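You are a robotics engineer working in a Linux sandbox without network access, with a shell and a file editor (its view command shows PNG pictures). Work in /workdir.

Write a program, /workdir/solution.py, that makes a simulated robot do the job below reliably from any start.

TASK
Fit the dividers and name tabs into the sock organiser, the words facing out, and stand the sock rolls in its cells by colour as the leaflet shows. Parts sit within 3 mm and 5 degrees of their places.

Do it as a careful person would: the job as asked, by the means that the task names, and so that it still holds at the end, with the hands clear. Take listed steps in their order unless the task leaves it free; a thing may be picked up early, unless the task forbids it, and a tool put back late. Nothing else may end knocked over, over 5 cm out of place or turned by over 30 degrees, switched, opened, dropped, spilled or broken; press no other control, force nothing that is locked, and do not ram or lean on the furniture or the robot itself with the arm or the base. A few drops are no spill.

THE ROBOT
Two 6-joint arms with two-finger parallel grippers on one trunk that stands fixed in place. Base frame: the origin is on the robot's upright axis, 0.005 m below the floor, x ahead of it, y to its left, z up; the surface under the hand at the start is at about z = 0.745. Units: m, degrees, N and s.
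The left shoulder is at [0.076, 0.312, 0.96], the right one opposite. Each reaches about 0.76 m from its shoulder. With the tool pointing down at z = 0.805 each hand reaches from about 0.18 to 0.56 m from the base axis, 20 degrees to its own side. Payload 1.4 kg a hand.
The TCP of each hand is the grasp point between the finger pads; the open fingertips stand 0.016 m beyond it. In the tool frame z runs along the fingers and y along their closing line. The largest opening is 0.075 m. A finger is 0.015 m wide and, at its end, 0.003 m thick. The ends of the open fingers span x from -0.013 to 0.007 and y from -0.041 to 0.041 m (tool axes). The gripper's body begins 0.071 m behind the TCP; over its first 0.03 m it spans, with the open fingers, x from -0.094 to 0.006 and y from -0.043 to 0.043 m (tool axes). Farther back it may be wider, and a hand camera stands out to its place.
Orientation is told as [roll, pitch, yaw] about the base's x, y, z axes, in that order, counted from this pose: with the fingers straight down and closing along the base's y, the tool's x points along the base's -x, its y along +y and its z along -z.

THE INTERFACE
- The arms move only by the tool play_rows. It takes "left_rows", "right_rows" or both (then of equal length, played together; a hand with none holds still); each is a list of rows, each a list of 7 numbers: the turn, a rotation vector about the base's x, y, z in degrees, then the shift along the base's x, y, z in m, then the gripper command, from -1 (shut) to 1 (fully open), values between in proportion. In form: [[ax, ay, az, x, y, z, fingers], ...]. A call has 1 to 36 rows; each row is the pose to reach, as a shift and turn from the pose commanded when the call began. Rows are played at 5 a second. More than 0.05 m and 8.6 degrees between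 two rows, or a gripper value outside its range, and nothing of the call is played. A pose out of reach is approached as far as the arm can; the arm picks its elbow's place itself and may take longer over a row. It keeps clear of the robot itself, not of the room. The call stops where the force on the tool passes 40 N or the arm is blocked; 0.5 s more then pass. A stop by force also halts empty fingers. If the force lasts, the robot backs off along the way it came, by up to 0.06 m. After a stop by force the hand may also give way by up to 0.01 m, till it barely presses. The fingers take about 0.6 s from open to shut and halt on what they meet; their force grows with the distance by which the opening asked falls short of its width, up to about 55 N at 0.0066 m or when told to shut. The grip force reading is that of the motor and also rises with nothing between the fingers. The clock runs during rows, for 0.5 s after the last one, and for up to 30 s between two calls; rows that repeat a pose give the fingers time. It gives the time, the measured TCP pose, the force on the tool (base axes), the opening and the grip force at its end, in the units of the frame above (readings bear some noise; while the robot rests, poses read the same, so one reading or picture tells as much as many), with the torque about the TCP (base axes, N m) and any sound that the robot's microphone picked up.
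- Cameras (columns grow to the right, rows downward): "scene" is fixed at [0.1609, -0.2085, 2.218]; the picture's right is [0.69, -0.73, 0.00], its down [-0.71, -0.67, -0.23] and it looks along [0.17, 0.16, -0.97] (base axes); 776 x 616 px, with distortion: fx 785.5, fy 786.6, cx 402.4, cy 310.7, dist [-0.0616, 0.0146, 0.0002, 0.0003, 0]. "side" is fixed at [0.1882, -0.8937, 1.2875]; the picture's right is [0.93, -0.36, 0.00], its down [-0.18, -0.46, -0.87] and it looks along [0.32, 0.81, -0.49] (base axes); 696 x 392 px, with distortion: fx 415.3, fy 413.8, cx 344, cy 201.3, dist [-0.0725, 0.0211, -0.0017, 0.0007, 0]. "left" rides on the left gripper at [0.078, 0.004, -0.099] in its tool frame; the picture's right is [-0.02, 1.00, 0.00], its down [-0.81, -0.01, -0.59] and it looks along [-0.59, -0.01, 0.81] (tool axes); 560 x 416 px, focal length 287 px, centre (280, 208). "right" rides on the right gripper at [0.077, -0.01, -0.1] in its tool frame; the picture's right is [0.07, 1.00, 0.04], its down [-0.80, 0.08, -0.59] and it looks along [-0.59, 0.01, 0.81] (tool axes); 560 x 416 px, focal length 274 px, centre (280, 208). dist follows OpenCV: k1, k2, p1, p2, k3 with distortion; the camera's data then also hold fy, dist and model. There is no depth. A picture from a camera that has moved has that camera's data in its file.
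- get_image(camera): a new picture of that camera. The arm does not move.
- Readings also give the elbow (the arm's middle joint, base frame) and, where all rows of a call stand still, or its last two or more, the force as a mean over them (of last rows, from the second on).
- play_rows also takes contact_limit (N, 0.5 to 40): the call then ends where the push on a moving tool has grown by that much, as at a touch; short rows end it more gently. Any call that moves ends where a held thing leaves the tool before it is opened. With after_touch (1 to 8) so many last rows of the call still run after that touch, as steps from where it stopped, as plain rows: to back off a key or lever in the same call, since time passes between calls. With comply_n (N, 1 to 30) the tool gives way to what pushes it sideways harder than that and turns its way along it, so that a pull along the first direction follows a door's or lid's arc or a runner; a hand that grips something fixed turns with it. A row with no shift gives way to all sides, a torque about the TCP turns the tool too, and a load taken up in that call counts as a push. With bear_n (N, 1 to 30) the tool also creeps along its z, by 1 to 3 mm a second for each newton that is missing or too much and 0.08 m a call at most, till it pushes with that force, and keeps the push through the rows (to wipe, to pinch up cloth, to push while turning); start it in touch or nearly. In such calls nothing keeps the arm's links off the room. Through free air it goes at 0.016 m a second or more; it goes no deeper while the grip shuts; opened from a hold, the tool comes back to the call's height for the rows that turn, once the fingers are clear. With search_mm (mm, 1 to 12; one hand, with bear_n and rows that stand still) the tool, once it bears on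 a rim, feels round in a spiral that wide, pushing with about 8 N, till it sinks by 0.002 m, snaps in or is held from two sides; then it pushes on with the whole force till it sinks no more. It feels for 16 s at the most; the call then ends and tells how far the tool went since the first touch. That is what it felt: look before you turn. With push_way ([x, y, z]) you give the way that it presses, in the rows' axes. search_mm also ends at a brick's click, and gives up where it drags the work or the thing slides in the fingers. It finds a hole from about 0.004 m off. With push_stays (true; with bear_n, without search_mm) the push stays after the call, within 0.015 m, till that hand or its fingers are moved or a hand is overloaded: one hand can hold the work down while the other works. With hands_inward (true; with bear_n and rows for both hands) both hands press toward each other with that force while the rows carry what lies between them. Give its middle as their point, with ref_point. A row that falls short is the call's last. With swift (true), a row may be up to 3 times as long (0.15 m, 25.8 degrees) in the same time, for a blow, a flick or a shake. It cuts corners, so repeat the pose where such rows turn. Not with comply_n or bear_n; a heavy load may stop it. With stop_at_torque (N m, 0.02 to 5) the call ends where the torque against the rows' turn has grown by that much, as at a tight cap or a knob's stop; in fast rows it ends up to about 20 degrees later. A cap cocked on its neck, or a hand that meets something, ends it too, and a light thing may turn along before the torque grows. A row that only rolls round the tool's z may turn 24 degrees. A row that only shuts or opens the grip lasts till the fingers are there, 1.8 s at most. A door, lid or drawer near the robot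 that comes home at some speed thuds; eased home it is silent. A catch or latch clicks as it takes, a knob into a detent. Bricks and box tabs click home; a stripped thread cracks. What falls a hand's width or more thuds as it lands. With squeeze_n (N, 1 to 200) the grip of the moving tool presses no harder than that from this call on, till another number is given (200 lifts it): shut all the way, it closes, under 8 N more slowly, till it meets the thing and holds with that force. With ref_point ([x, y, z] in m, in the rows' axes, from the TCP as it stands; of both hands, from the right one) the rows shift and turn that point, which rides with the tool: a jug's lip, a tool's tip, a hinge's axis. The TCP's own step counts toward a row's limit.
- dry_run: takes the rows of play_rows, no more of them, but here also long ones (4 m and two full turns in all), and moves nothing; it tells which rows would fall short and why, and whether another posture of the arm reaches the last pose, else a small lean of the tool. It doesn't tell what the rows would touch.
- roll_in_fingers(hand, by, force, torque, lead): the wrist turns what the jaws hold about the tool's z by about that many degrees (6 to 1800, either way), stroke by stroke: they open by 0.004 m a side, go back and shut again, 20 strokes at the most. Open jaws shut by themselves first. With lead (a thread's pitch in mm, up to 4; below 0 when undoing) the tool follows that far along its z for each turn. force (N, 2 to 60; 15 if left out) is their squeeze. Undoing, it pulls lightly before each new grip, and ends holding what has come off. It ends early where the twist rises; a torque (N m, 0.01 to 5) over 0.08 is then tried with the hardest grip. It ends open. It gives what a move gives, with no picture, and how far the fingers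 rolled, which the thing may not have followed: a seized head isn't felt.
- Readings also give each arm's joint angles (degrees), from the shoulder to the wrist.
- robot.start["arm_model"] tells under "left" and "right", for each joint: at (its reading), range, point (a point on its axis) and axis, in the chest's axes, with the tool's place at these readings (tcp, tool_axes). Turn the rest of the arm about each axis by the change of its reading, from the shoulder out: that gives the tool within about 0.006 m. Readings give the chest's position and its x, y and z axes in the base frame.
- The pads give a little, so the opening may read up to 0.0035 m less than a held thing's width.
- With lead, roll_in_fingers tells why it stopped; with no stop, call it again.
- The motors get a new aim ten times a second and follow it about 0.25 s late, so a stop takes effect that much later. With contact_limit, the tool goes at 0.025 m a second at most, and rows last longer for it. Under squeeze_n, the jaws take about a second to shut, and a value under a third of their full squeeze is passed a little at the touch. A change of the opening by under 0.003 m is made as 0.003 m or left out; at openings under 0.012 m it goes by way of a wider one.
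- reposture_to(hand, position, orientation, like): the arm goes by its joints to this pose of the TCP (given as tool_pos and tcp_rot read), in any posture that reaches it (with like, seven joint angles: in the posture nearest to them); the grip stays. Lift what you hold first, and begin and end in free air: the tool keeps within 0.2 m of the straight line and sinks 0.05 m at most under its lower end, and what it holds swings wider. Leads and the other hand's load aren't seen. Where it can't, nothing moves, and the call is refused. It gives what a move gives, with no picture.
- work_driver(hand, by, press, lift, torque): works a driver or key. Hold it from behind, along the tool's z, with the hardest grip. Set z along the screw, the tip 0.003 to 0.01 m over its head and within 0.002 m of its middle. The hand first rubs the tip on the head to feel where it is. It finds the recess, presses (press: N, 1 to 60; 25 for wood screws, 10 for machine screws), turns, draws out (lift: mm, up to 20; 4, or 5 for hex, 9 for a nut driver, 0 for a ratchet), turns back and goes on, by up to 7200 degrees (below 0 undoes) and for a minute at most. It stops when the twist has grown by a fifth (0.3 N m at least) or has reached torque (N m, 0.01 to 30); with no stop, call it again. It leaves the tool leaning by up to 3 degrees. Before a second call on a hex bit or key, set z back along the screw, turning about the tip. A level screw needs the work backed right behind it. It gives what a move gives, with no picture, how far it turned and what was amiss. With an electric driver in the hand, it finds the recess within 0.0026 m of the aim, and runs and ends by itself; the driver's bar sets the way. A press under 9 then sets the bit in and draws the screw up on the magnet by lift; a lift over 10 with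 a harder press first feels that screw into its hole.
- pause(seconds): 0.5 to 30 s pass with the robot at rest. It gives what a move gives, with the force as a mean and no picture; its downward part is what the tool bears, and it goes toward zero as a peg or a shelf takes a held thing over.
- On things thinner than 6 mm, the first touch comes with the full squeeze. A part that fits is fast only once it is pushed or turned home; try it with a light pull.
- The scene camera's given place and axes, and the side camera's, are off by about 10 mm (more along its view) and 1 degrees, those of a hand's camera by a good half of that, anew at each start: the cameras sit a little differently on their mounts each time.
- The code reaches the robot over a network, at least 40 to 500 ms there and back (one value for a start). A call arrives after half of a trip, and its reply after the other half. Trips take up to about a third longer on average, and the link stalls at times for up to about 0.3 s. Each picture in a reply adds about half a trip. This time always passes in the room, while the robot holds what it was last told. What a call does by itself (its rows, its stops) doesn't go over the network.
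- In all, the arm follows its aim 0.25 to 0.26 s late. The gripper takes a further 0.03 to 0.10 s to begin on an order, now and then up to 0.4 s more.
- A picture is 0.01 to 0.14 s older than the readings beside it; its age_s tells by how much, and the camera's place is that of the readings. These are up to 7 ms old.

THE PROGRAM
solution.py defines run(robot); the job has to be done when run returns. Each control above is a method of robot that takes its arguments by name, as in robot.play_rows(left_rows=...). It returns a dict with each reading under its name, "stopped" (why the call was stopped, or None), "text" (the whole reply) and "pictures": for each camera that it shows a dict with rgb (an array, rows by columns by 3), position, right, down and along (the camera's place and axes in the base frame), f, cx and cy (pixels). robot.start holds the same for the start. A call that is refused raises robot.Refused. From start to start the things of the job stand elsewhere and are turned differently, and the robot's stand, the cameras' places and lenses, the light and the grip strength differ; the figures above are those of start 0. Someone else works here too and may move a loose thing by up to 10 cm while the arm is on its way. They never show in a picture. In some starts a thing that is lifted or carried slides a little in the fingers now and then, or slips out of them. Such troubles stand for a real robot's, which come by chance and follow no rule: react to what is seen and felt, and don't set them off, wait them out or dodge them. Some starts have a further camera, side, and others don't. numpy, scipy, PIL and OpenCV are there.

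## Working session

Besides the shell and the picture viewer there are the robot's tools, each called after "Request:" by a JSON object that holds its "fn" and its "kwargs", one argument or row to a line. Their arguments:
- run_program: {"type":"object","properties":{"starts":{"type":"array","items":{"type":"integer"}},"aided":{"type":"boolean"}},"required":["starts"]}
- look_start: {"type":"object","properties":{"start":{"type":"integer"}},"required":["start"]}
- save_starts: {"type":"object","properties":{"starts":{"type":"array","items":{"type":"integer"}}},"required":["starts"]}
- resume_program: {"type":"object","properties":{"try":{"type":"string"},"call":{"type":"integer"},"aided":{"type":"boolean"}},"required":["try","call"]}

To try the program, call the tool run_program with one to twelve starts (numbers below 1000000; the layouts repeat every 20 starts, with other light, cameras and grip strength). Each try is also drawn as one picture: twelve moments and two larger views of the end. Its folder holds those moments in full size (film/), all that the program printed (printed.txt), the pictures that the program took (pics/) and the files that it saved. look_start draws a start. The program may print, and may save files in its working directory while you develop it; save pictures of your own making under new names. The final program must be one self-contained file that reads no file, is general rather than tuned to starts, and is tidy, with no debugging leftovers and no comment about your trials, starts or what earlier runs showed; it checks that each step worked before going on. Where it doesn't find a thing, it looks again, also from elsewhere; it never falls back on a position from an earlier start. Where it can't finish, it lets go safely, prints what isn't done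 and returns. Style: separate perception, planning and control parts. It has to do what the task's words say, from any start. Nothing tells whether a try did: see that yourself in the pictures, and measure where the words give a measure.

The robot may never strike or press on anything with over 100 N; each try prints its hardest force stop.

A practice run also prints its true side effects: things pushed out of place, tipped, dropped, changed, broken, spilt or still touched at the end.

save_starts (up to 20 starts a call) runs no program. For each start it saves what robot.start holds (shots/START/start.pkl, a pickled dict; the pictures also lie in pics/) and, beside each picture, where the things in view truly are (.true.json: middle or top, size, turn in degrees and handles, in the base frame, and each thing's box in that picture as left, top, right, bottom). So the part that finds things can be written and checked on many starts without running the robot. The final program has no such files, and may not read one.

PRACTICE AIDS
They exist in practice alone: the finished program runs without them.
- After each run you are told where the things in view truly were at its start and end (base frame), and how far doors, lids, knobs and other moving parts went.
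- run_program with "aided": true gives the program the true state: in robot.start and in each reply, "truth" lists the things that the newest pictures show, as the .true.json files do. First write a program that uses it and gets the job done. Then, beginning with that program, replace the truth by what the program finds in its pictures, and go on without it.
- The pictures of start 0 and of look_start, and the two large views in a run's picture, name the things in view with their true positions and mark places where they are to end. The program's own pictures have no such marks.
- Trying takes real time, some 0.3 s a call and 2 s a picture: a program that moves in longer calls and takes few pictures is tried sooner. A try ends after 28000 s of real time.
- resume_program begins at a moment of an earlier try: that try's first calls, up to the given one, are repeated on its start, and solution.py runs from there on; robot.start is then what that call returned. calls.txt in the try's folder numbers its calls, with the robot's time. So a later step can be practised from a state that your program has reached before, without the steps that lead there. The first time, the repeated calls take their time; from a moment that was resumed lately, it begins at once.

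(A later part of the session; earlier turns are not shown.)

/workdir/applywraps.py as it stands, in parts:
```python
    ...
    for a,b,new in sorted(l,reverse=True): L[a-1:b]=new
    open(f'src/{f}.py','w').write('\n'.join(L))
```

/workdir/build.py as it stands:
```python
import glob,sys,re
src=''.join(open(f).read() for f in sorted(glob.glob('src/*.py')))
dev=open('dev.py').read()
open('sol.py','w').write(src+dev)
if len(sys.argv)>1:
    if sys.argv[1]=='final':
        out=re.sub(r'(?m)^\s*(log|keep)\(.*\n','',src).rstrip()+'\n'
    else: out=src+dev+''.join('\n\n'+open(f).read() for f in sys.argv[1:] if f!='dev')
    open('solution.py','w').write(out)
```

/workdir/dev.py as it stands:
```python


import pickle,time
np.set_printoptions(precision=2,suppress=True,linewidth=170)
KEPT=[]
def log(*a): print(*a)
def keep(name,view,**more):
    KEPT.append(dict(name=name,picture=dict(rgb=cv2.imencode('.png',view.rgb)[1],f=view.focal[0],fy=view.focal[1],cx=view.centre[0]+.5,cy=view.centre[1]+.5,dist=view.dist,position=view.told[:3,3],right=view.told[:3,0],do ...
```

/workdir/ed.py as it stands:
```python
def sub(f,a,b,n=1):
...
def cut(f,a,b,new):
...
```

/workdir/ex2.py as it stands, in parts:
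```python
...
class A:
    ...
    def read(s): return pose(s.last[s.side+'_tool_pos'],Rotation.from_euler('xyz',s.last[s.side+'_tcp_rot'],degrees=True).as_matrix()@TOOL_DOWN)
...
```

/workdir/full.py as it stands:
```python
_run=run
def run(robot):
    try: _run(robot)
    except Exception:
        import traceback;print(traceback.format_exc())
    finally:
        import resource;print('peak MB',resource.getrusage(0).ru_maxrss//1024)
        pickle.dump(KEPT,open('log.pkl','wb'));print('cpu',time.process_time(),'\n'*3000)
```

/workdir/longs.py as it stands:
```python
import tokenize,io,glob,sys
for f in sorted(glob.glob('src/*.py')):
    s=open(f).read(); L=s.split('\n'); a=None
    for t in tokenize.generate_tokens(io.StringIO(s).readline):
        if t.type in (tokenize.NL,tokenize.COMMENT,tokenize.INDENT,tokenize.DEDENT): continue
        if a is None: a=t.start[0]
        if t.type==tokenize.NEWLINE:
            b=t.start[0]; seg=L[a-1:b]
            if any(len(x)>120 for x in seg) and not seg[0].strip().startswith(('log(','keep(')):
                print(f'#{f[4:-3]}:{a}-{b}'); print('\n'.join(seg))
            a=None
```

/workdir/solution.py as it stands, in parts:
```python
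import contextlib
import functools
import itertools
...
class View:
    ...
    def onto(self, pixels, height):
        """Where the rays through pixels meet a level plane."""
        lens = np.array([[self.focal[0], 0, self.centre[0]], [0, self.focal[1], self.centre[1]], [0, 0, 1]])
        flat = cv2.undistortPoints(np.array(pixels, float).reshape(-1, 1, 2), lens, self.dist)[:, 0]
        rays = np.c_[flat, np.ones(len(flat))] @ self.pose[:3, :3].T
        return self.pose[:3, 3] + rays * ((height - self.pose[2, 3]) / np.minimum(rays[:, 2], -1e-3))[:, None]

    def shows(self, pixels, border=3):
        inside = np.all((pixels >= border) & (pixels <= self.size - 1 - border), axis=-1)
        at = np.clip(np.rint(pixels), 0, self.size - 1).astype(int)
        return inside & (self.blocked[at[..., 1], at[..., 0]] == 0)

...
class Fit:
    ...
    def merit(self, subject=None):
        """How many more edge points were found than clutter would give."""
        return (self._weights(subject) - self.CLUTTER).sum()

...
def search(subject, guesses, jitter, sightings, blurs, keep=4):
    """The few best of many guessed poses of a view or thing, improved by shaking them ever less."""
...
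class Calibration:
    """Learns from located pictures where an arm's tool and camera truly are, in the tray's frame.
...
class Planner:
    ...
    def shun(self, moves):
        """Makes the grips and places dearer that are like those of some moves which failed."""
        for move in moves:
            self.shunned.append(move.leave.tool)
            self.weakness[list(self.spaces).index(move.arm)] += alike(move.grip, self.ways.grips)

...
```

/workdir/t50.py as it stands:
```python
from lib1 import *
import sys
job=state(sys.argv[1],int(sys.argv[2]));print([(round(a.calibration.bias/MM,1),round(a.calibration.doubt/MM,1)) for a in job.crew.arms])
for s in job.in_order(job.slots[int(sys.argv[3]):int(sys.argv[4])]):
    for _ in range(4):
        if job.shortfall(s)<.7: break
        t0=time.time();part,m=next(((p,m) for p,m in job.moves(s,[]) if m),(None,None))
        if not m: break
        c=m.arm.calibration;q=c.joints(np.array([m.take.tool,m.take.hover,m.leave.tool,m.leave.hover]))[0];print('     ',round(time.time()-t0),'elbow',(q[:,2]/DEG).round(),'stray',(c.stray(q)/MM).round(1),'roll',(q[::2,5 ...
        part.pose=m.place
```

```bash
cd /workdir && sed -n 1761,2110p solution.py
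```

```text
                self._note(self.robot.play_rows(**{f"{self.side}_rows": rows.tolist()}, **options))
            except self.robot.Refused as refusal:
                return str(refusal)
            self.aim, reason = batch[-1], self.reply["stopped"]
            if reason or "out of reach" in self.reply["text"]:
                distance, angle = gap(tools[-1], self.read_tool)
                self._take_up_slack()
                if reason or distance > 0.01 or angle > 2 * DEG:
                    return reason or "it fell short"
        return None

    def _take_up_slack(self):
        """After a stop the commanded pose is unknown; this makes it the pose that the tool has."""
        self.aim = self.q
        try:
            self._note(self.robot.reposture_to(hand=self.side, position=list(self.reading("tool_pos")),
                                               orientation=list(self.reading("tcp_rot")),
                                               like=list(self.reading("joint angles"))))
        except self.robot.Refused:
            self.droop = np.zeros(3)

    def run(self, aims, **options):
        reason = self.send(aims, **options)
        if reason:
            raise Setback(f"the {self} was stopped: {reason}")

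    def paced(self, way, step=0.03, turn=7 * DEG):
        """Joint vectors along a way, so close together that the tool keeps to these steps."""
        way = np.vstack([self.aim, way])
        fine = np.concatenate([np.linspace(a, b, 40, endpoint=False) for a, b in zip(way, way[1:])] + [way[-1:]])
        tools = self.kinematics.forward(fine)
        distances, angles = gap(tools[:-1], tools[1:])
        joints = np.abs(np.diff(fine, axis=0)).max(axis=1)
        clock = np.r_[0, np.cumsum(np.max([distances / step, angles / turn, joints / turn], axis=0) + 1e-9)]
        ticks = np.linspace(0, clock[-1], int(np.ceil(clock[-1])) + 1)[1:]
        return np.stack([np.interp(ticks, clock, joint) for joint in fine.T], axis=1)

    def glide(self, tool, step=0.02):
        """Moves the tool straight to a pose, leading each joint by its friction and play."""
        distance, angle = gap(self.tool, tool)
        line = blend(self.tool, tool, np.linspace(0, 1, int(max(distance / step, angle / (5 * DEG))) + 2))
        q, room = self.calibration.joints(shifted(line, self.droop))
        if room[1:].min() < 0.3 * DEG:
            raise Setback(f"the {self} can't reach that far")
        way = np.tanh(2 * np.diff(q, axis=0) / self.FRICTION)
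        play = np.clip(self.play + 2 * way, -1, 1) * self.calibration.values[Calibration.PLAY]
        self.run(q[1:] + way * self.FRICTION - play)

    def withdraw(self, tool):
        """Goes straight back up to a free pose, or as far toward it as the arm reaches, also after a stop."""
        for share in (1, 0.9, 0.7, 0.5):
            with tolerated():
                return self.glide(blend(self.tool, tool, share), 0.012)

    def miss(self, tool):
        """How far the tool, or the farthest end of its load, is from a pose: sideways and upward."""
        points = np.zeros((1, 3)) if self.load is None else apply(self.held, self.load.shape.corners)
        offsets = apply(self.tool, points) - apply(tool, points)
        return np.hypot(offsets[:, 0], offsets[:, 1]).max(), self.tool[2, 3] - tool[2, 3]

    def settle(self, tool, sideways, upward, tries=6):
        """Corrects the tool in free air till it is within these distances of a pose."""
        for _ in range(tries):
            aside, above = self.miss(tool)
            if aside < sideways and abs(above) < upward:
                break
            self.glide(tool)
            self.droop = np.clip(self.droop + 0.2 * (tool - self.tool)[:3, 3], -3 * MM, 3 * MM)

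    def set_grip(self, opening, **options):
        self.grip = opening
        self.run(self.aim, **options)


class Crew:
    """Both arms and the cameras: gets about and looks."""

    PARKED = np.radians([80, 7, 7, -14, 0, 0])

    def __init__(self, robot, scene):
        self.robot, self.scene = robot, scene
        self.arms = [Arm(robot, "left"), Arm(robot, "right")]
        self.fixed_pose = None

    @property
    def clock(self):
        return max(arm.reply["t"] for arm in self.arms)

    def other(self, arm):
        return self.arms[arm is self.arms[0]]

    def space(self, arm):
        other = self.other(arm)
        return Space(arm.calibration, self.scene.ground(arm.load), arm_balls(other.calibration.frames(other.q)))

    def parking(self, arm):
        return self.PARKED * (np.sign(arm.kinematics.foot[1]), 1, 1, 1, 1, 1)

    def travel(self, arm, goal, insist=True):
        """Brings an arm, and what it holds, through free air to a posture; the other arm makes way if it must."""
        space = self.space(arm)
        gate = space.gate(arm.tool)
        if gate is not None:
            arm.glide(gate)
        load = np.zeros((0, 3)) if arm.load is None else apply(arm.held, arm.load.shape.skin(0.008))
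        way = space.route(arm.q, goal, max(arm.grip, arm.opening), load)
        if way is not None:
            arm.run(arm.paced(way))
        elif insist:
            self.park(self.other(arm), insist=False)
            self.travel(arm, goal, insist=False)
        else:
            raise Setback(f"there is no free way for the {arm}")

    def park(self, arm, insist=True):
        if np.abs(arm.q - self.parking(arm)).max() > 2 * DEG:
            self.travel(arm, self.parking(arm), insist)

    def reach(self, arm, tool):
        """Brings a tool through free air to a pose."""
        gate = self.space(arm).gate(tool)
        self.travel(arm, arm.calibration.joints(tool if gate is None else gate)[0])
        if gate is not None:
            arm.glide(tool)

    def take_view(self, arm, target, distances, rating, space=None):
        """Brings a camera to the best rated of the free viewpoints of a target; tells whether there was one."""
        space = space or self.space(arm)
        q, cameras = space.viewpoints(target, distances)
        apart = np.flatnonzero(space.arm_clearance(q[:600]) > 0.025)[:250]
        if not len(apart):
            return False
        q, cameras = q[apart], cameras[apart]
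        order = np.argsort(0.04 * np.abs(q - arm.q).max(axis=1) - rating(q, cameras))
        goal = space.first_clear(q[order], WIDEST, 0.018 + 1.5 * arm.calibration.doubt)
        way = None if goal is None else self.space(arm).route(arm.q, goal, WIDEST, np.zeros((0, 3)))
        if way is not None:
            arm.grip = WIDEST
            arm.run(arm.paced(way))
        return way is not None

    def picture(self, camera):
        return View(self.robot.get_image(camera=camera)["pictures"][camera])

    def overview(self):
        view = self.picture("scene")
        view.pose = self.fixed_pose
        view.blocked = view.silhouette([part for arm in self.arms for part in arm.hand() + arm.links()], 5)
        return view

    def take_bearings(self):
        """Gives an overview, and follows the tray and the organiser if it shows that they have been moved."""
        scene, view = self.scene, self.overview()
        place = find_slid(scene.tray, view, [])
        if TRAY.travel(pose(), place) > 2.5 * MM:
            view.pose = self.fixed_pose = inv(place) @ self.fixed_pose
            for knowledge in [scene] + [arm.calibration for arm in self.arms]:
                knowledge.change_frame(inv(place))
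        place = find_slid(scene.organiser, view, scene.standing())
        if ORGANISER.travel(scene.organiser.pose, place) > 3 * MM:
            scene.move_organiser(place)
        return view

    def look(self, arm):
        """A located picture from a hand's camera, from which its calibration learns. An overview settles any doubt."""
        view, other, scene = self.picture(arm.side), self.other(arm), self.scene
        landmarks, untried = [scene.tray, scene.organiser], len(arm.calibration.pictures) < Calibration.ENOUGH_PICTURES
        arm.note_picture(view)
        view.pose = arm.tool @ arm.calibration.seat
        view.blocked = (view.silhouette(arm.hand(), 4 if len(arm.calibration.pictures) > 4 else 16)
                        | view.silhouette(other.hand(), 4) | view.silhouette(other.links(), 6))
        for last in (False, False, True):
            for carrier in self.arms:
                if carrier.load:
                    carrier.load.pose = carrier.tool @ carrier.held
            expected, covariance = arm.calibration.camera(arm.q, arm.play)
            view.pose = expected
            fit = locate_hand_camera(view, covariance, landmarks, scene.standing())
            located, upsets = view.pose, scene.upsets
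            if not last and (untried or min(map(fit.merit, landmarks)) < -3 or gap(expected, located)[0] > 3 * MM):
                self.take_bearings()
            if not last and scene.upsets == upsets:
                scene.move_organiser(self._organiser_in(view, expected, covariance))
            if scene.upsets == upsets:
                break
        share, count = fit.support()
        view.pose = expected
        if share > 0.38 and count > 40:
            view.pose = located
            arm.calibration.learn_picture(arm.q, arm.play, located, 6 * fit.covariance[view])
        return view

    def _organiser_in(self, view, expected, covariance):
        """Where a hand camera's view puts the organiser."""
        scene, before = self.scene, self.scene.organiser.pose
        refine({view: (expected, 4 * covariance),
                scene.organiser: (before, spread(0.7, 0.7, 0.01, 0.001, 0.001, 0.25))},
               [(view, scene.tray), (view, scene.organiser)], scene.standing(), (3, 1.5), 4)
        place, scene.organiser.pose = scene.organiser.pose, before
        return place

    def set_up(self):
        """Brings the arms out of the fixed cameras' way, and finds the tray and the organiser."""
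        for arm in self.arms:
            arm.send(arm.paced(self.parking(arm)))
        for _ in range(4):
            view = self.picture("scene")
            if locate_fixed_camera(view, self.scene.tray) > Fit.CLUTTER:
                break
        else:
            raise Setback("the tray isn't seen")
        self.fixed_pose = view.pose
        self.scene.move_organiser(find_slid(self.scene.organiser, view, []))
        base = level(0, 0, 0, heading(view.pose @ inv(view.told)))
        base = shifted(base, view.pose[:3, 3] - apply(base, view.told[:3, 3]))
        for arm in self.arms:
            arm.calibration = Calibration(arm.kinematics, base, arm.read_seat)

    def calibrate(self, arm):
        """Learns an arm's true geometry from unlike views of the tray, the first with the tool pointing down."""
        calibration = arm.calibration

        def rating(q, _):
            return 0.08 * calibration.worth(q) if calibration.pictures else -calibration.tool(q)[:, 2, 2]

        for turn in range(20):
            target = np.array([-0.02, np.sign(arm.kinematics.foot[1]) * 0.06 * (turn % 3), 0.075])
            if self.take_view(arm, target, (0.2, 0.3) if len(calibration.pictures) < 2 else (0.14, 0.28), rating):
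                self.look(arm)
            if len(calibration.pictures) >= Calibration.ENOUGH_PICTURES:
                return self.park(arm)
        raise Setback(f"the camera of the {arm} doesn't find the tray")

    def lay_down(self, arm):
        """Lowers a load, turned as it is, onto the lowest spot within reach, and lets it go there."""
        part, space = arm.load, self.space(arm)
        skin = apply(pose(rotation=arm.tool[:3, :3]) @ arm.held, part.shape.skin(0.006))
        points = np.concatenate([skin, finger_points()[0] @ arm.tool[:3, :3].T])
        spots = lattice(np.arange(-0.12, 0.13, 0.02), np.arange(-0.38, 0.39, 0.02), [0.0])
        spots[:, 2] = (space.ground.height(spots[:, None] + points) - points[:, 2]).max(axis=1) + 2 * MM
        tools = pose(spots[np.argsort(spots[:, 2])], arm.tool[:3, :3])
        usable = (arm.calibration.joints(tools)[1] > Space.LEAST_ROOM) & (space.body_clearance(tools) > 0)
        hover = arm.tool
        for tool in tools[usable][:1]:
            with tolerated():
                self.reach(arm, shifted(tool, 0.07 * Z))
                hover = arm.tool
                arm.glide(tool, 0.007)
        arm.load, part.found, part.pose = None, False, pose(arm.tool[:3, 3] * (1, 1, 0))
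        arm.set_grip(min(arm.opening + 0.012, WIDEST))
        arm.withdraw(hover)


class Scout:
    """Finds the parts whose places aren't known, with pictures taken while nothing else is being moved."""

    def __init__(self, crew):
        self.crew, self.scene, self.views = crew, crew.scene, []
        for arm in crew.arms:
            crew.park(arm)
        self.overview = crew.take_bearings()

    def close_views(self, thing, count):
        """Views that show a thing well from unlike directions; new ones are taken as needed."""
        top = np.r_[thing.pose[:2, 3], max(apply(thing.pose, thing.shape.corners)[:, 2].max(), 0.03)]
        for attempt in range(count + 1):
            views, rays = [], np.zeros((0, 3))
            for view in sorted(self.views, key=lambda view: gap(view.pose, thing.pose)[0]):
                ray = view.pose[:3, 3] - top
                framed = view.shows(view.project(apply(thing.pose, thing.shape.skin(0.01)))).mean() > 0.8
                if (framed and np.linalg.norm(ray) < 0.3 + thing.shape.radius
                        and np.all(rays @ unit(ray) < np.cos(25 * DEG))):
                    views, rays = views + [view], np.vstack([rays, unit(ray)])
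            if len(views) >= count or attempt == count or not self._add_view(top, rays):
                return views[:4]

    def _add_view(self, target, rays):
        def rating(_, cameras):
            toward = cameras[:, :3, 3] - target
            return (0.5 * np.minimum(unit(toward)[:, 2], 0.75) - (unit(toward) @ rays.T).max(axis=1, initial=0.4)
                    - np.linalg.norm(toward, axis=1))

        for arm in self.crew.arms[::1 if target[1] > 0 else -1]:
            if self.crew.take_view(arm, target, (0.18, 0.27), rating):
                self.views.append(self.crew.look(arm))
                return True
        return False

    def find_missing(self, thorough):
        """Looks for the parts near where they are expected or, if thorough, everywhere and however they may lie."""
        for shapes, count in (((ROLL,), 2), ((LONG_DIVIDER, SHORT_DIVIDER), 2), ((TAB,), 3)):
            if self.scene.missing(*shapes):
                self._hunt(shapes, count + thorough, thorough)
        for shape in (ROLL, TAB):
            self._share_out_colours([part for part in self.scene.parts if part.shape is shape])

    def _hunt(self, shapes, count, thorough):
        scene, shape, found = self.scene, shapes[-1], {}
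        for part in scene.missing(*shapes):
            self.close_views(part, count)
        scene.strike_off(scene.parts, self.views)
        wanted = scene.missing(*shapes)
        charts = [Chart(view, scene.standing()) for view in self.views[-5:] + [self.overview]]
        spots, radius = np.array([part.pose[:3, 3] for part in wanted]), 1.0 if thorough else 0.16 + 0.012 * len(wanted)
        stowed = [(part.shape, part.pose) for part in wanted if covers(scene.organiser, part.pose[:3, 3])]
        likely = [*leads(shape, lying_turns(shape, thorough), charts, spots, radius, scene.organiser, len(wanted) + 5),
                  *holders(shape)]
        for shape, lead in stowed + [(shape, lead) for lead in likely]:
            if (len(found) < len(wanted) and
                    overlap(Thing("", shape, lead), scene.standing(scene.tray, scene.organiser) + list(found)) < 0.3):
                views = self.close_views(Thing("", shape, lead), count) + [self.overview]
                scenery = scene.standing() + list(found)
                if len(views) > 1:
                    thing, trust = pin_down(shape, lead, views, scenery)
                    trust -= max(min(off_colour(tint(thing, views, scenery), wanted)) - 0.28, 0)
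                    if trust > PLAUSIBLE:
                        found[thing] = views
        for thing in list(found):
            views, scenery = found.pop(thing), scene.standing() + list(found)
            if len(shapes) > 1:
                thing, _ = pin_down(thing.shape, thing.pose, views, scenery)
            for part in scene.missing(thing.shape)[:1]:
                part.pose, part.tint, part.found = thing.pose, tint(thing, views, scenery), True

    @staticmethod
    def _share_out_colours(parts):
        """Names the colours of the parts that are found so that they fit best all together; the others get the rest."""
        found = [part for part in parts if part.found]
        misfits = np.reshape([off_colour(seen.tint, parts) ** 2 for seen in found], (-1, len(parts)))
        order = list(linear_sum_assignment(misfits)[1])
        names = [parts[k].colour for k in order + [k for k in range(len(parts)) if k not in order]]
        for part, name in zip(sorted(parts, key=lambda part: not part.found), names):
            part.colour = name


# =============================================================================
# Control: taking a part and setting it down
# =============================================================================

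class Transfer:
    """One move of one part, watched by the other hand's camera."""

    HELD_UP = 4 * MM
    NEARLY_HOME = 6 * MM

    def __init__(self, crew, part, move):
        self.crew, self.scene, self.part, self.move = crew, crew.scene, part, move
        self.arm, self.watcher, self.ways = move.arm, crew.other(move.arm), handling(part.shape)

    def run(self, wary):
```

```bash
cd /workdir && sed -n '2111,$p' solution.py
```

```text
        """Carries out the move; a wary one begins only if the part's neighbours are still in their places."""
        arm, move = self.arm, self.move
        arm.grip = move.take.opening
        self.crew.reach(arm, move.take.hover)
        self._post_watcher([move.take.tool, move.take.hover], move.leave, inv(move.grip))
        self._take(self._check_part(wary))
        origin = self.part.pose
        try:
            self._deliver(move.place, move.leave)
        finally:
            if arm.load and self._holds(afresh=True):
                self._put_aside(origin)

    def _post_watcher(self, stops, stance, held):
        """Puts the idle hand where it sees the part come to its place and is out of the working arm's way."""
        calibration = self.arm.calibration
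        stops = calibration.joints(np.array(stops + [stance.hover, stance.tool]))[0]
        way = np.concatenate([np.linspace(a, b, 6) for a, b in zip(stops, stops[1:])])
        space = Space(self.watcher.calibration, self.scene.ground(), arm_balls(calibration.frames(way)).reshape(-1, 3))
        points = apply(stance.hover @ held, self.part.shape.skin(0.01))
        target, points = points.mean(axis=0), points[::len(points) // 30 + 1]
        hand = hand_parts(stance.hover, self.move.width)

        def rating(_, cameras):
            eyes = cameras[:, :3, 3]
            seen = [1 - np.any([h.shape.hides(apply(inv(h.pose), eye), apply(inv(h.pose), points)) for h in hand],
                               axis=0).mean() for eye in eyes]
            rays, distances = unit(eyes - target), np.linalg.norm(eyes - target, axis=1)
            return seen * (0.4 + abs(rays @ stance.tool[:3, 1])) * np.minimum(rays[:, 2] / 0.6, 1) * 0.3 / distances

        if not any(self.crew.take_view(self.watcher, target, distances, rating, space)
                   for distances in ((0.22, 0.42), (0.3, 0.48))):
            self.crew.park(self.watcher, insist=False)

    def _is_watched(self):
        ahead = apply(inv(self.watcher.tool @ self.watcher.calibration.seat), self.arm.tool[:3, 3])
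        return unit(ahead)[2] > 0.75 and ahead[2] < 0.5

    def _views(self):
        """A picture from the working hand, and one from the other if that sees it, or else an overview."""
        return [self.crew.look(self.arm), self.crew.look(self.watcher) if self._is_watched() else self.crew.overview()]

    def _check_part(self, wary):
        """Looks at the part from above; gives the stance for taking it where it now lies, as this arm reckons it."""
        part, stance, planned, upsets = self.part, self.move.take, self.part.pose, self.scene.upsets
        view = self.crew.look(self.arm)
        if self.scene.upsets > upsets:
            raise Setback("the tray or the organiser has shifted")
        if track(part, [view], self.scene.standing(), UNTOUCHED) < PLAUSIBLE - 0.08 * (not wary):
            part.found = False
            raise Setback(f"the {part} is no longer where it was")
        low, high = self.arm.calibration.stray(self.arm.calibration.joints(np.array([stance.tool, stance.hover]))[0])
        if part.shape.travel(planned, part.pose) > 6 * MM + high:
            raise Setback(f"the {part} has shifted")
        neighbours = [other for other in self.scene.parts if other is not part and gap(other.pose, part.pose)[0] < 0.17]
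        if wary and high < 2 * MM and self.scene.strike_off(neighbours, [view]):
            raise Setback(f"something near the {part} is no longer where it was")
        misread = (self.arm.tool @ self.arm.calibration.seat - view.pose)[:3, 3]
        part.pose = shifted(part.pose, misread * min(low / (high + MM), 1))
        change = part.pose @ inv(planned)
        return Stance(stance.cost, change @ stance.tool, stance.opening, change @ stance.hover)

    def _lower(self, tool):
        """Goes down in short steps, which the soft arm can't press hard; tells whether nothing held it up."""
        arm = self.arm
        top = shifted(tool, unit(Z - tool[2, 1] * tool[:3, 1]) * max(arm.miss(tool)[1], 0) / np.hypot(*tool[:2, 1]))
        for stage in blend(top, tool, np.linspace(0, 1, int(gap(top, tool)[0] / 0.013) + 2)[1:]):
            arm.glide(stage, 0.007)
            if arm.miss(stage)[0] > 2 * MM or arm.miss(stage)[1] > self.HELD_UP:
                arm.glide(shifted(stage, -MM * Z))
            if arm.miss(stage)[1] > self.HELD_UP:
                return False
        return True

    def _open(self, opening):
        """Opens the fingers, but takes them back from whatever they press on."""
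        self.arm.set_grip(opening)
        if self.arm.opening < opening - 2 * MM:
            self.arm.set_grip(self.arm.opening - MM)

    def _take(self, stance):
        arm, part, tool = self.arm, self.part, stance.tool
        depth = apply(part.pose, part.shape.corners)[:, 2].max() - apply(tool, finger_points()[0])[:, 2].min()
        try:
            arm.settle(blend(tool, stance.hover, min((depth + 0.008) / self.ways.lift, 1)), MM, 2 * MM)
            part.found = False
            if not self._lower(tool):
                raise Setback(f"the fingers met something on their way down to the {part}")
            arm.settle(tool, MM, MM, 4)
            arm.set_grip(0, squeeze_n=self.ways.squeeze)
            if not 0.7 * self.move.width - 1.5 * MM < arm.opening < self.move.width + 1.5 * (MM + part.shape.WOBBLE):
                self._open(stance.opening)
                raise Setback(f"the fingers didn't close on the {part} as they should")
            held = inv(arm.tool) @ part.pose
            held = pose(rotation=turn_onto(held[:3, :3] @ (inv(part.pose) @ tool)[:3, 1], Y)) @ held
            arm.load, arm.held, part.found = part, shifted(held, -held[1, 3] * Y), True
        finally:
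            arm.withdraw(stance.hover)

    def _holds(self, afresh=False):
        """Whether the part is still between the fingers; if not, it counts as missing below the hand."""
        if afresh:
            self.arm.send([self.arm.aim] * 5)
        if self.arm.opening < 0.4 * self.move.width:
            self.arm.load, self.part.found, self.part.pose = None, False, pose(self.arm.tool[:3, 3] * (1, 1, 0))
        return self.arm.load is not None

    def _measure_load(self):
        """Sees how the part now sits in the fingers; tells whether it was seen."""
        if not self._holds():
            raise Setback(f"the {self.part} has left the fingers")
        arm, part, views = self.arm, self.part, self._views()
        tool = views[0].pose @ inv(arm.calibration.seat)
        part.pose = tool @ arm.held
        seen = track(part, views, self.scene.standing(), IN_HAND, tool) > Fit.CLUTTER
        if seen:
            arm.held = inv(arm.tool) @ part.pose
        return seen

    def _stance_at(self, place):
        """How the part, held as it is, is best set down at a place; turning the hand far has to pay."""
        arm, ways = self.arm, self.ways
        turns = gap(place @ ways.twins @ inv(arm.held), arm.tool)[1]
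        near, free = (one_of(stances(self.crew.space(arm), ways, inv(arm.held)[None], np.array([self.move.width]),
                                     place, ways.all_releases(place), twins), 0)
                      for twins in (ways.twins[turns == turns.min()], ways.twins))
        return near if near.cost <= free.cost + 1.5 else free

    def _approach(self, stance):
        distance, angle = gap(self.arm.tool, stance.hover)
        if distance > 0.03 or angle > 15 * DEG:
            self._post_watcher([self.arm.tool], stance, self.arm.held)
            self.crew.reach(self.arm, shifted(stance.hover, 6 * MM * Z))
        self.arm.settle(stance.hover, MM, 2 * MM)

    def _deliver(self, place, stance):
        """Brings the part over a place, aims till a further look agrees, and sets it down; if held up, a bit aside."""
        arm, part, probes = self.arm, self.part, itertools.cycle(self.ways.probes)
        anchor = self.scene.organiser if covers(self.scene.organiser, place[:3, 3]) else self.scene.tray
        relative, probe = inv(anchor.pose) @ place, next(probes)
        if not self._holds():
            raise Setback(f"the {part} has left the fingers")
        self.crew.reach(arm, shifted(stance.hover, 6 * MM * Z))
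        if not self._is_watched():
            self._post_watcher([arm.tool], stance, arm.held)
        for attempt in range(9):
            aimed, upsets, seen = stance.tool, self.scene.upsets, self._measure_load()
            stance = self._stance_at(anchor.pose @ relative @ probe)
            change = part.shape.travel(aimed @ arm.held, stance.tool @ arm.held)
            if not np.isfinite(stance.cost):
                raise Setback(f"the {part} can't be set down as it now sits in the fingers")
            if not seen:
                self._post_watcher([arm.tool], stance, arm.held)
            self._approach(stance)
            if attempt and seen and change < (4 + attempt) * MM and self.scene.upsets == upsets:
                if self._set_down(stance, anchor.pose @ relative):
                    return self._check_placed(anchor.pose @ relative)
                probe = next(probes)
        raise Setback(f"the {part} doesn't go into its place")

    def _set_down(self, stance, place):
        """Lets the part go only if it has come down as planned or is nearly home; tells whether it has been let go."""
        arm, part = self.arm, self.part
        try:
            down = self._lower(stance.tool)
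            if down:
                arm.settle(stance.tool, 0.8 * MM, 1.5 * MM, 4 if part.colour else 1)
                down = part.shape is not TAB or arm.miss(stance.tool)[1] < 2.5 * MM
            if down or (arm.tool @ arm.held - place)[2, 3] < self.NEARLY_HOME:
                arm.load, part.found = None, False
                self._open(stance.opening)
        finally:
            arm.withdraw(stance.hover)
        return arm.load is None

    def _check_placed(self, place):
        part = self.part
        part.pose, part.found = place, True
        views = self._views()
        part.found = track(part, views, self.scene.standing(), LET_GO) > PLAUSIBLE - 0.04

    def _put_aside(self, origin):
        """Sets the part down where it came from or at a spare place, and at worst lets it go just above the tray."""
        places = [origin] + spare_places(self.part.shape, self.scene.ground(self.part), 3)
        options = sorted(((self._stance_at(place), place) for place in places), key=lambda option: option[0].cost)
        for stance, place in options[:4]:
            if self.arm.load and np.isfinite(stance.cost):
                with tolerated():
                    self._deliver(place, stance)
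        if self.arm.load:
            self.crew.lay_down(self.arm)


# =============================================================================
# Control: the job
# =============================================================================

class Job:
    """Works through the leaflet. A misplacement of 1 is the task's limit of 3 mm or 5 degrees."""

    TRIES = 12
    LIMIT = 0.95
    PATIENCE = 4000.0

    def __init__(self, robot):
        self.slots = leaflet()
        self.scene = Scene(self.slots)
        self.crew = Crew(robot, self.scene)

    def misplacement(self, part, slot):
        if not part.found or (part.shape, part.colour) != (slot.shape, slot.colour):
            return np.inf
        off = inv(self.scene.organiser.pose @ slot.pose) @ part.pose
        if part.shape is ROLL:
            angle = np.arccos(min(abs(off[2, 2]), 1))
        else:
            angle = gap(handling(part.shape).twins, off)[1].min()
        return max(np.linalg.norm(off[:3, 3]) / (3 * MM), angle / (5 * DEG))

    def shortfall(self, slot):
        return min(self.misplacement(part, slot) for part in self.scene.parts)

    def loose_parts(self, slot):
        """The parts that are found and don't fill any other slot."""
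        return [part for part in self.scene.parts
                if part.found and all(self.misplacement(part, other) > 3 for other in self.slots if other is not slot)]

    def planner(self, part, *without):
        ground = self.scene.ground(part, *without)
        return Planner(part, {arm: Space(arm.calibration, ground) for arm in self.crew.arms})

    def survey(self):
        for thorough in (False, True, True):
            if self.scene.missing():
                with tolerated():
                    Scout(self.crew).find_missing(thorough)

    def look_again(self, slot):
        """Finds anew the parts that could fill a slot."""
        for part in self.loose_parts(slot):
            part.found = np.isinf(self.misplacement(part, slot))
        self.survey()

    def moves(self, slot, failures):
        """Parts and moves (or None) that help to fill a slot, the best first; none while a lost part may lie there."""
        goal, loose = Thing("place", slot.shape, self.scene.organiser.pose @ slot.pose), self.loose_parts(slot)
        fitting = [part for part in loose if np.isfinite(self.misplacement(part, slot))]
        if any(covers(goal, part.pose[:3, 3]) for part in self.scene.missing(slot.shape)):
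            return
        for part in loose:
            if any(covers(goal, point) for point in apply(part.pose, part.shape.skin(0.004))):
                if part in fitting:
                    fitting = [part]
                else:
                    yield part, self.planner(part).move_aside()
        for planner in sorted(map(self.planner, fitting), key=lambda planner: planner.effort):
            planner.shun(failures)
            yield planner.part, planner.move_to(goal.pose)
        for part, other in itertools.product(fitting, loose):
            if (other is not part and gap(part.pose, other.pose)[0] < 0.15
                    and self.planner(part, other).move_to(goal.pose)):
                yield other, self.planner(other).move_aside()

    def fill(self, slot):
        """Brings a part to a slot, and again if it doesn't sit well; less is asked each time it was set down there."""
        failures, asked, looked_again = [], 0.6, False
        for _ in range(self.TRIES):
            if self.shortfall(slot) < min(asked, self.LIMIT) or self.crew.clock > self.PATIENCE:
                return
            part, move = next(((part, move) for part, move in self.moves(slot, failures) if move), (None, None))
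            if not move and (looked_again or self.shortfall(slot) < self.LIMIT):
                return
            looked_again = not move
            if looked_again:
                self.look_again(slot)
                continue
            unseen = len(self.scene.missing())
            failures.append(move)
            with tolerated():
                Transfer(self.crew, part, move).run(wary=len(failures) < 3)
                if covers(self.scene.organiser, move.place[:3, 3]):
                    asked += 0.1
                else:
                    failures.pop()
            if len(self.scene.missing()) > unseen:
                self.survey()

    def inspect(self):
        """Looks once more at all that lies open in the organiser."""
        scout = Scout(self.crew)
        for part in self.scene.contents():
            if not self.is_buried(part.shape):
                views = scout.close_views(part, 2) + [scout.overview]
                trust = track(part, views, self.scene.standing(), LET_GO, enough=0.6)
                part.found = trust > Fit.CLUTTER
        self.survey()

    def in_order(self, slots):
        """The leaflet's order. Tabs that hang on posts go before the other tabs, which can then be regripped there."""
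        def delay(slot):
            tab = next(part for part in self.scene.parts if (part.shape, part.colour) == (TAB, slot.colour))
            return tab.pose[0, 3] - is_upright(tab.pose)

        for shape, step in itertools.groupby(slots, key=lambda slot: slot.shape):
            yield from sorted(step, key=delay) if shape is TAB else step

    def work(self):
        self.crew.set_up()
        for arm in self.crew.arms:
            self.crew.calibrate(arm)
        self.survey()
        wanting = self.slots
        for limit in (0.75, self.LIMIT, self.LIMIT):
            for slot in self.in_order(wanting):
                self.fill(slot)
            with tolerated():
                self.inspect()
            wanting = [slot for slot in self.unfilled(limit) if not self.is_buried(slot.shape)]
            if not wanting:
                break

    def unfilled(self, limit=LIMIT):
        return [slot for slot in self.slots if self.shortfall(slot) > limit]

    def is_buried(self, shape):
        """Whether this is the short dividers' shape and a long one already crosses them."""
        return shape is SHORT_DIVIDER and any(self.shortfall(slot) < 3
                                              for slot in self.slots if slot.shape is LONG_DIVIDER)

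    def finish(self):
        for arm in self.crew.arms:
            if arm.calibration:
                with tolerated():
                    if arm.load:
                        self.crew.lay_down(arm)
                    self.crew.park(arm)
        for slot in self.unfilled():
            print(f"Not done: the {slot}.")
        if not self.unfilled():
            print("Done: the dividers, name tabs and sock rolls were all seen in their places.")


def run(robot):
    job = Job(robot)
    try:
        with tolerated():
            job.work()
    finally:
        job.finish()
```

```bash
cd /workdir && cat ed.py | head -20 && grep -n "log(\|keep(" src/l_crew.py | cut -c1-200 && grep -h "look" runs/023_start179/printed.txt | head -20 | cut -c1-200
```

```text
def sub(f,a,b,n=1):
    s=open('src/'+f.removesuffix('.py')+'.py').read();assert a in s,(f,a);open('src/'+f.removesuffix('.py')+'.py','w').write(s.replace(a,b) if n==0 else s.replace(a,b,n))
def cut(f,a,b,new):
    s=open('src/'+f.removesuffix('.py')+'.py').read();i=s.index(a);j=s.index(b,i+1) if b else len(s);open('src/'+f.removesuffix('.py')+'.py','w').write(s[:i]+new+s[j:])
75:        keep("scene", view, org=self.scene.organiser.pose, parts=[(t.kind, t.colour, t.pose) for t in self.scene.parts if t.found])
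83:            log("!! tray moved", between(pose(), place) / np.repeat([MM, DEG], 3))
115:        log("      look", len(KEPT), arm.side, round(share, 2), round(count), np.array([fit.support(t) for t in scene.standing()[:2]]).ravel(), (between(expected, located) / np.repeat([MM, DEG], 3
120:        keep("look", view, side=arm.side, first=(arm.calibration.first_foot, arm.calibration.first_seat), q=arm.q, play=arm.play, aim=arm.aim, tool=arm.tool, opening=arm.opening, cov=6 * fit.covar
      look 1 left 0.48 684 [  0.44 290.77   0.52 393.03] [ 16.22  -3.84 -15.13  -1.63   0.41   0.98]
      look 3 left 0.52 532 [  0.46 172.36   0.56 359.6 ] [ 7.21  3.14 -2.29  0.2   0.58  1.18]
      look 5 left 0.52 458 [  0.58 203.74   0.49 254.75] [-1.39 -0.56 -0.68 -0.5   0.28  0.11]
      look 7 left 0.45 546 [  0.29 120.     0.54 426.26] [-0.58  0.88  0.33  0.03  0.13  0.3 ]
      look 9 left 0.45 307 [  0.31  25.84   0.47 281.58] [-1.79  0.84 -0.64 -0.12  0.11  0.39]
      look 11 left 0.56 731 [  0.48 224.66   0.6  506.25] [-0.48 -0.58  0.21  0.03  0.21 -0.12]
      look 13 left 0.5 683 [  0.46 237.9    0.52 444.75] [-0.25 -1.24 -1.22  0.16  0.18 -0.01]
      look 15 left 0.47 653 [  0.41 238.96   0.52 413.59] [ 0.14  0.46  0.74  0.07 -0.06  0.04]
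      look 17 right 0.57 641 [  0.58 254.19   0.56 386.9 ] [  6.4    2.68 -14.53   1.54  -1.05   2.45]
      look 19 right 0.5 548 [  0.43 205.4    0.56 342.72] [11.87  8.22 11.28  0.9  -0.43  0.28]
      look 21 right 0.52 552 [  0.51 167.27   0.52 384.46] [ 5.69  2.13 -0.17 -0.12 -0.39 -0.1 ]
      look 23 right 0.55 647 [  0.55 188.37   0.54 458.75] [ 0.68  0.43 -0.23  0.14  0.02 -0.07]
      look 25 right 0.52 549 [  0.48 204.73   0.55 344.45] [-0.06  0.55 -1.29  0.14 -0.09  0.02]
      look 27 right 0.53 687 [  0.47 386.6    0.65 300.44] [-0.59 -0.24 -0.28 -0.02 -0.05  0.08]
      look 29 right 0.46 849 [  0.32 267.49   0.58 581.34] [ 0.14 -0.31  0.01 -0.03 -0.02  0.06]
      look 31 right 0.54 557 [  0.47  96.7    0.55 459.93] [ 0.14 -0.3  -0.75  0.13 -0.    0.08]
      look 33 left 0.57 254 [  0.57 254.15   0.     0.  ] [ 0.42 -0.11  0.45  0.09  0.05 -0.01]
      look 35 left 0.35 269 [  0.4  166.48   0.3  102.14] [-0.91 -0.45  0.02 -0.16  0.08  0.01]
      look 36 left 0.44 414 [  0.48 267.63   0.38 146.15] [-0.34 -0.37  0.72 -0.12 -0.1  -0.21]
      look 37 left 0.53 335 [  0.58 265.25   0.41  69.81] [-0.89 -0.26 -0.86  0.09  0.23  0.06]
```

```bash
cd /workdir && python3 - <<'E'
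import glob,re
out=[]
for f in sorted(glob.glob('runs/0[12]*/printed.txt')):
    m=[]
    for l in open(f):
        if l.startswith('      look') and '[' in l:
            v=[float(x) for x in re.search(r'\[(.*?)\]',l).group(1).split()]
            if len(v)==4 and v[2]>0: m.append(v[3]-0.35*v[3]/v[2])
            if len(m)==8: break
    if m: out.append((round(max(m)),f[5:-12]))
print(sorted(out)[:8],len(out))
E
python3 - <<'E'
import os
os.chdir('/workdir')
from ed import *
bar='# '+'='*77+'\n'
def head(f,t):
    s=open(f'src/{f}.py').read(); open(f'src/{f}.py','w').write(bar+'# '+t+'\n'+bar+'\n'+s)
head('b_kin',"Geometry: the arms' joints")
head('c_shape',"Geometry: rigid bodies")
head('e_fit',"Perception: pictures, and fitting the models to their edges")
head('f_find',"Perception: finding things and following them")
head('g_calib',"Perception: where the hands truly are")
head('j_goal',"Planning: the leaflet's places, and what is known of the scene")
head('l_crew',"Control: getting about and looking")
sub('a_geom','import contextlib\n','''"""Fits the dividers and name tabs into the sock organiser and stands the sock rolls in its cells by colour.

Perception fits edge models of the things to the pictures; the same pictures teach each arm where its hand truly is.
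Planning chooses the hand, the grip and the route for each part, with a regrip at a spare place if one grip won't do.
Control carries out one move at a time, sees how it went, and has the part searched for and planned anew if need be.
"""

import contextlib
''')
sub('n_job','failures','tried',0)
sub('i_plan','of some moves which failed.','of moves which fell short.')
sub('l_crew','        self.fixed_pose = None\n','        self.fixed_pose, self.organiser_seen = None, False\n')
sub('l_crew','''            view.pose = located
            arm.calibration.learn''','''            view.pose = located
            self.organiser_seen |= fit.merit(scene.organiser) > 15
            arm.calibration.learn''')
sub('l_crew','''            if len(calibration.pictures) >= Calibration.ENOUGH_PICTURES:
''','''            if len(calibration.pictures) >= Calibration.ENOUGH_PICTURES and self.organiser_seen:
''')
sub('l_crew','''doesn't find the tray")''','''doesn't find the tray and the organiser")''')
E
python3 build.py final; python3 longs.py; grep -n "tried\|failures" solution.py; cat > unused.py <<'E'
import ast,collections,re
s=open('solution.py').read(); t=ast.parse(s)
loads=collections.Counter()
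for n in ast.walk(t):
    if isinstance(n,ast.Name) and isinstance(n.ctx,ast.Load): loads[n.id]+=1
    if isinstance(n,ast.Attribute) and isinstance(n.ctx,ast.Load): loads[n.attr]+=1
for n in ast.walk(t):
    if isinstance(n,(ast.FunctionDef,ast.ClassDef)) and not loads[n.name] and not n.name.startswith('__'): print('def',n.name)
    if isinstance(n,ast.Attribute) and isinstance(n.ctx,ast.Store) and not loads[n.attr]: print('attr',n.attr,n.lineno)
    if isinstance(n,ast.Name) and isinstance(n.ctx,ast.Store) and not loads[n.id] and n.id!='_': print('name',n.id,n.lineno)
    if isinstance(n,ast.alias) and not loads[(n.asname or n.name)]: print('import',n.name)
    if isinstance(n,ast.FunctionDef):
        used={m.id for m in ast.walk(n) if isinstance(m,ast.Name) and isinstance(m.ctx,ast.Load)}
        for a in n.args.args:
            if a.arg not in used and a.arg not in('self','cls','_'): print('arg',n.name,a.arg)
        for m in ast.walk(n):
            if isinstance(m,ast.Name) and isinstance(m.ctx,ast.Store) and m.id not in used and m.id!='_': print('local',n.name,m.id,m.lineno)
import builtins
defined={n.id for n in ast.walk(t) if isinstance(n,ast.Name) and isinstance(n.ctx,ast.Store)}|{n.name for n in ast.walk(t) if isinstance(n,(ast.FunctionDef,ast.ClassDef,ast.ExceptHandler))}|{n.arg for n in ast.walk(t) if isinstance(n,ast.arg)}|{n.asname or n.name for n in ast.walk(t) if isinstance(n,ast.alias)}|set(dir(builtins))
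print('undefined',{n.id for n in ast.walk(t) if isinstance(n,ast.Name)}-defined)
E
python3 unused.py; grep -n "log(\|keep(\|pickle\|time\.\|#" solution.py | grep -v "# ====" | cut -c1-120; grep -c "" solution.py; grep -n " $" solution.py | head
```

```text
[(147, '019_start131'), (148, '020_start120'), (180, '018_start103'), (181, '019_start120'), (203, '024_start179'), (207, '023_start160'), (211, '023_start179'), (214, '025_start160')] 42
910:    A wider step is tried unless the credence is enough. Poses that reach into the tray or the organiser count less.
1962:        landmarks, untried = [scene.tray, scene.organiser], len(arm.calibration.pictures) < Calibration.ENOUGH_PICTURES
1975:            if not last and (untried or min(map(fit.merit, landmarks)) < -3 or gap(expected, located)[0] > 3 * MM):
2390:    def moves(self, slot, tried):
2403:            planner.shun(tried)
2412:        tried, asked, looked_again = [], 0.6, False
2416:            part, move = next(((part, move) for part, move in self.moves(slot, tried) if move), (None, None))
2424:            tried.append(move)
2426:                Transfer(self.crew, part, move).run(wary=len(tried) < 3)
2430:                    tried.pop()
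import ndimage
arg edges eye
def onto
undefined set()
22:# Geometry: poses are 4 x 4 matrices, lengths are metres, angles are radians
123:# Geometry: the arms' joints
196:# Geometry: rigid bodies
352:# Perception: models of the things and of the robot, in the tray's frame
472:# Perception: pictures, and fitting the models to their edges
545:        ratio = np.log((cv2.GaussianBlur(self.rgb, (0, 0), 0.7) + np.float32(12))
786:# Perception: finding things and following them
1023:# Perception: where the hands truly are
1150:# Planning: free space, routes and places to look from
1363:# Planning: grips, and moves that bring a part to its place
1612:# Planning: the leaflet's places, and what is known of the scene
1708:# Control: the arms
1867:# Control: getting about and looking
2133:# Control: taking a part and setting it down
2341:# Control: the job
2495
```

```bash
cd /workdir && grep -n "organiser_seen" solution.py && grep -n "ndimage\|\.onto(\|def onto" src/*.py dev.py full.py | cut -c1-140; ls runs | tail -3
```

```text
1878:        self.fixed_pose, self.organiser_seen = None, False
1985:            self.organiser_seen |= fit.merit(scene.organiser) > 15
2026:            if len(calibration.pictures) >= Calibration.ENOUGH_PICTURES and self.organiser_seen:
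src/a_geom.py:15:from scipy import ndimage
src/e_fit.py:41:    def onto(self, pixels, height):
025_start161
025_start174
025_start175
```

```bash
cd /workdir && python3 - <<'E'
from ed import *
sub('a_geom','from scipy import ndimage\n','')
cut('e_fit','    def onto(','    def shows(','')
E
python3 build.py final && python3 unused.py && python3 longs.py && python3 -c "import solution; print('import ok')" && timeout 300 python3 t50.py 023_start179 47 0 8 2>&1 | tail -5 | cut -c1-200; md5sum solution.py; cp solution.py v/final_026.py; cp -r src v/src_026
```

```text
arg edges eye
undefined set()
import ok
      1 elbow [ 4.  1.  2. -3.] stray [0. 0. 0. 0.] roll [93. 43.]
plan orange name tab 6.86 floor 1.75 right hand [  51. -453.    2.] [ -85. -390.   17.] costs [0.24 1.09] open [56. 56.] tilt [40. 50.] drop 6
      8 elbow [-2. -2. 74. 72.] stray [0. 0. 0. 0.] roll [-90.   6.]
plan orange name tab 1.19 floor 1.56 right hand [ -85. -390.   17.] [-136.    0.   44.] costs [0.36 0.4 ] open [35. 35.] tilt [9. 9.] drop 0
      1 elbow [ 30.  27. -19. -24.] stray [0. 0. 0. 0.] roll [-82.  38.]
132efdf13e6d590b55820d5005282f45  solution.py
```

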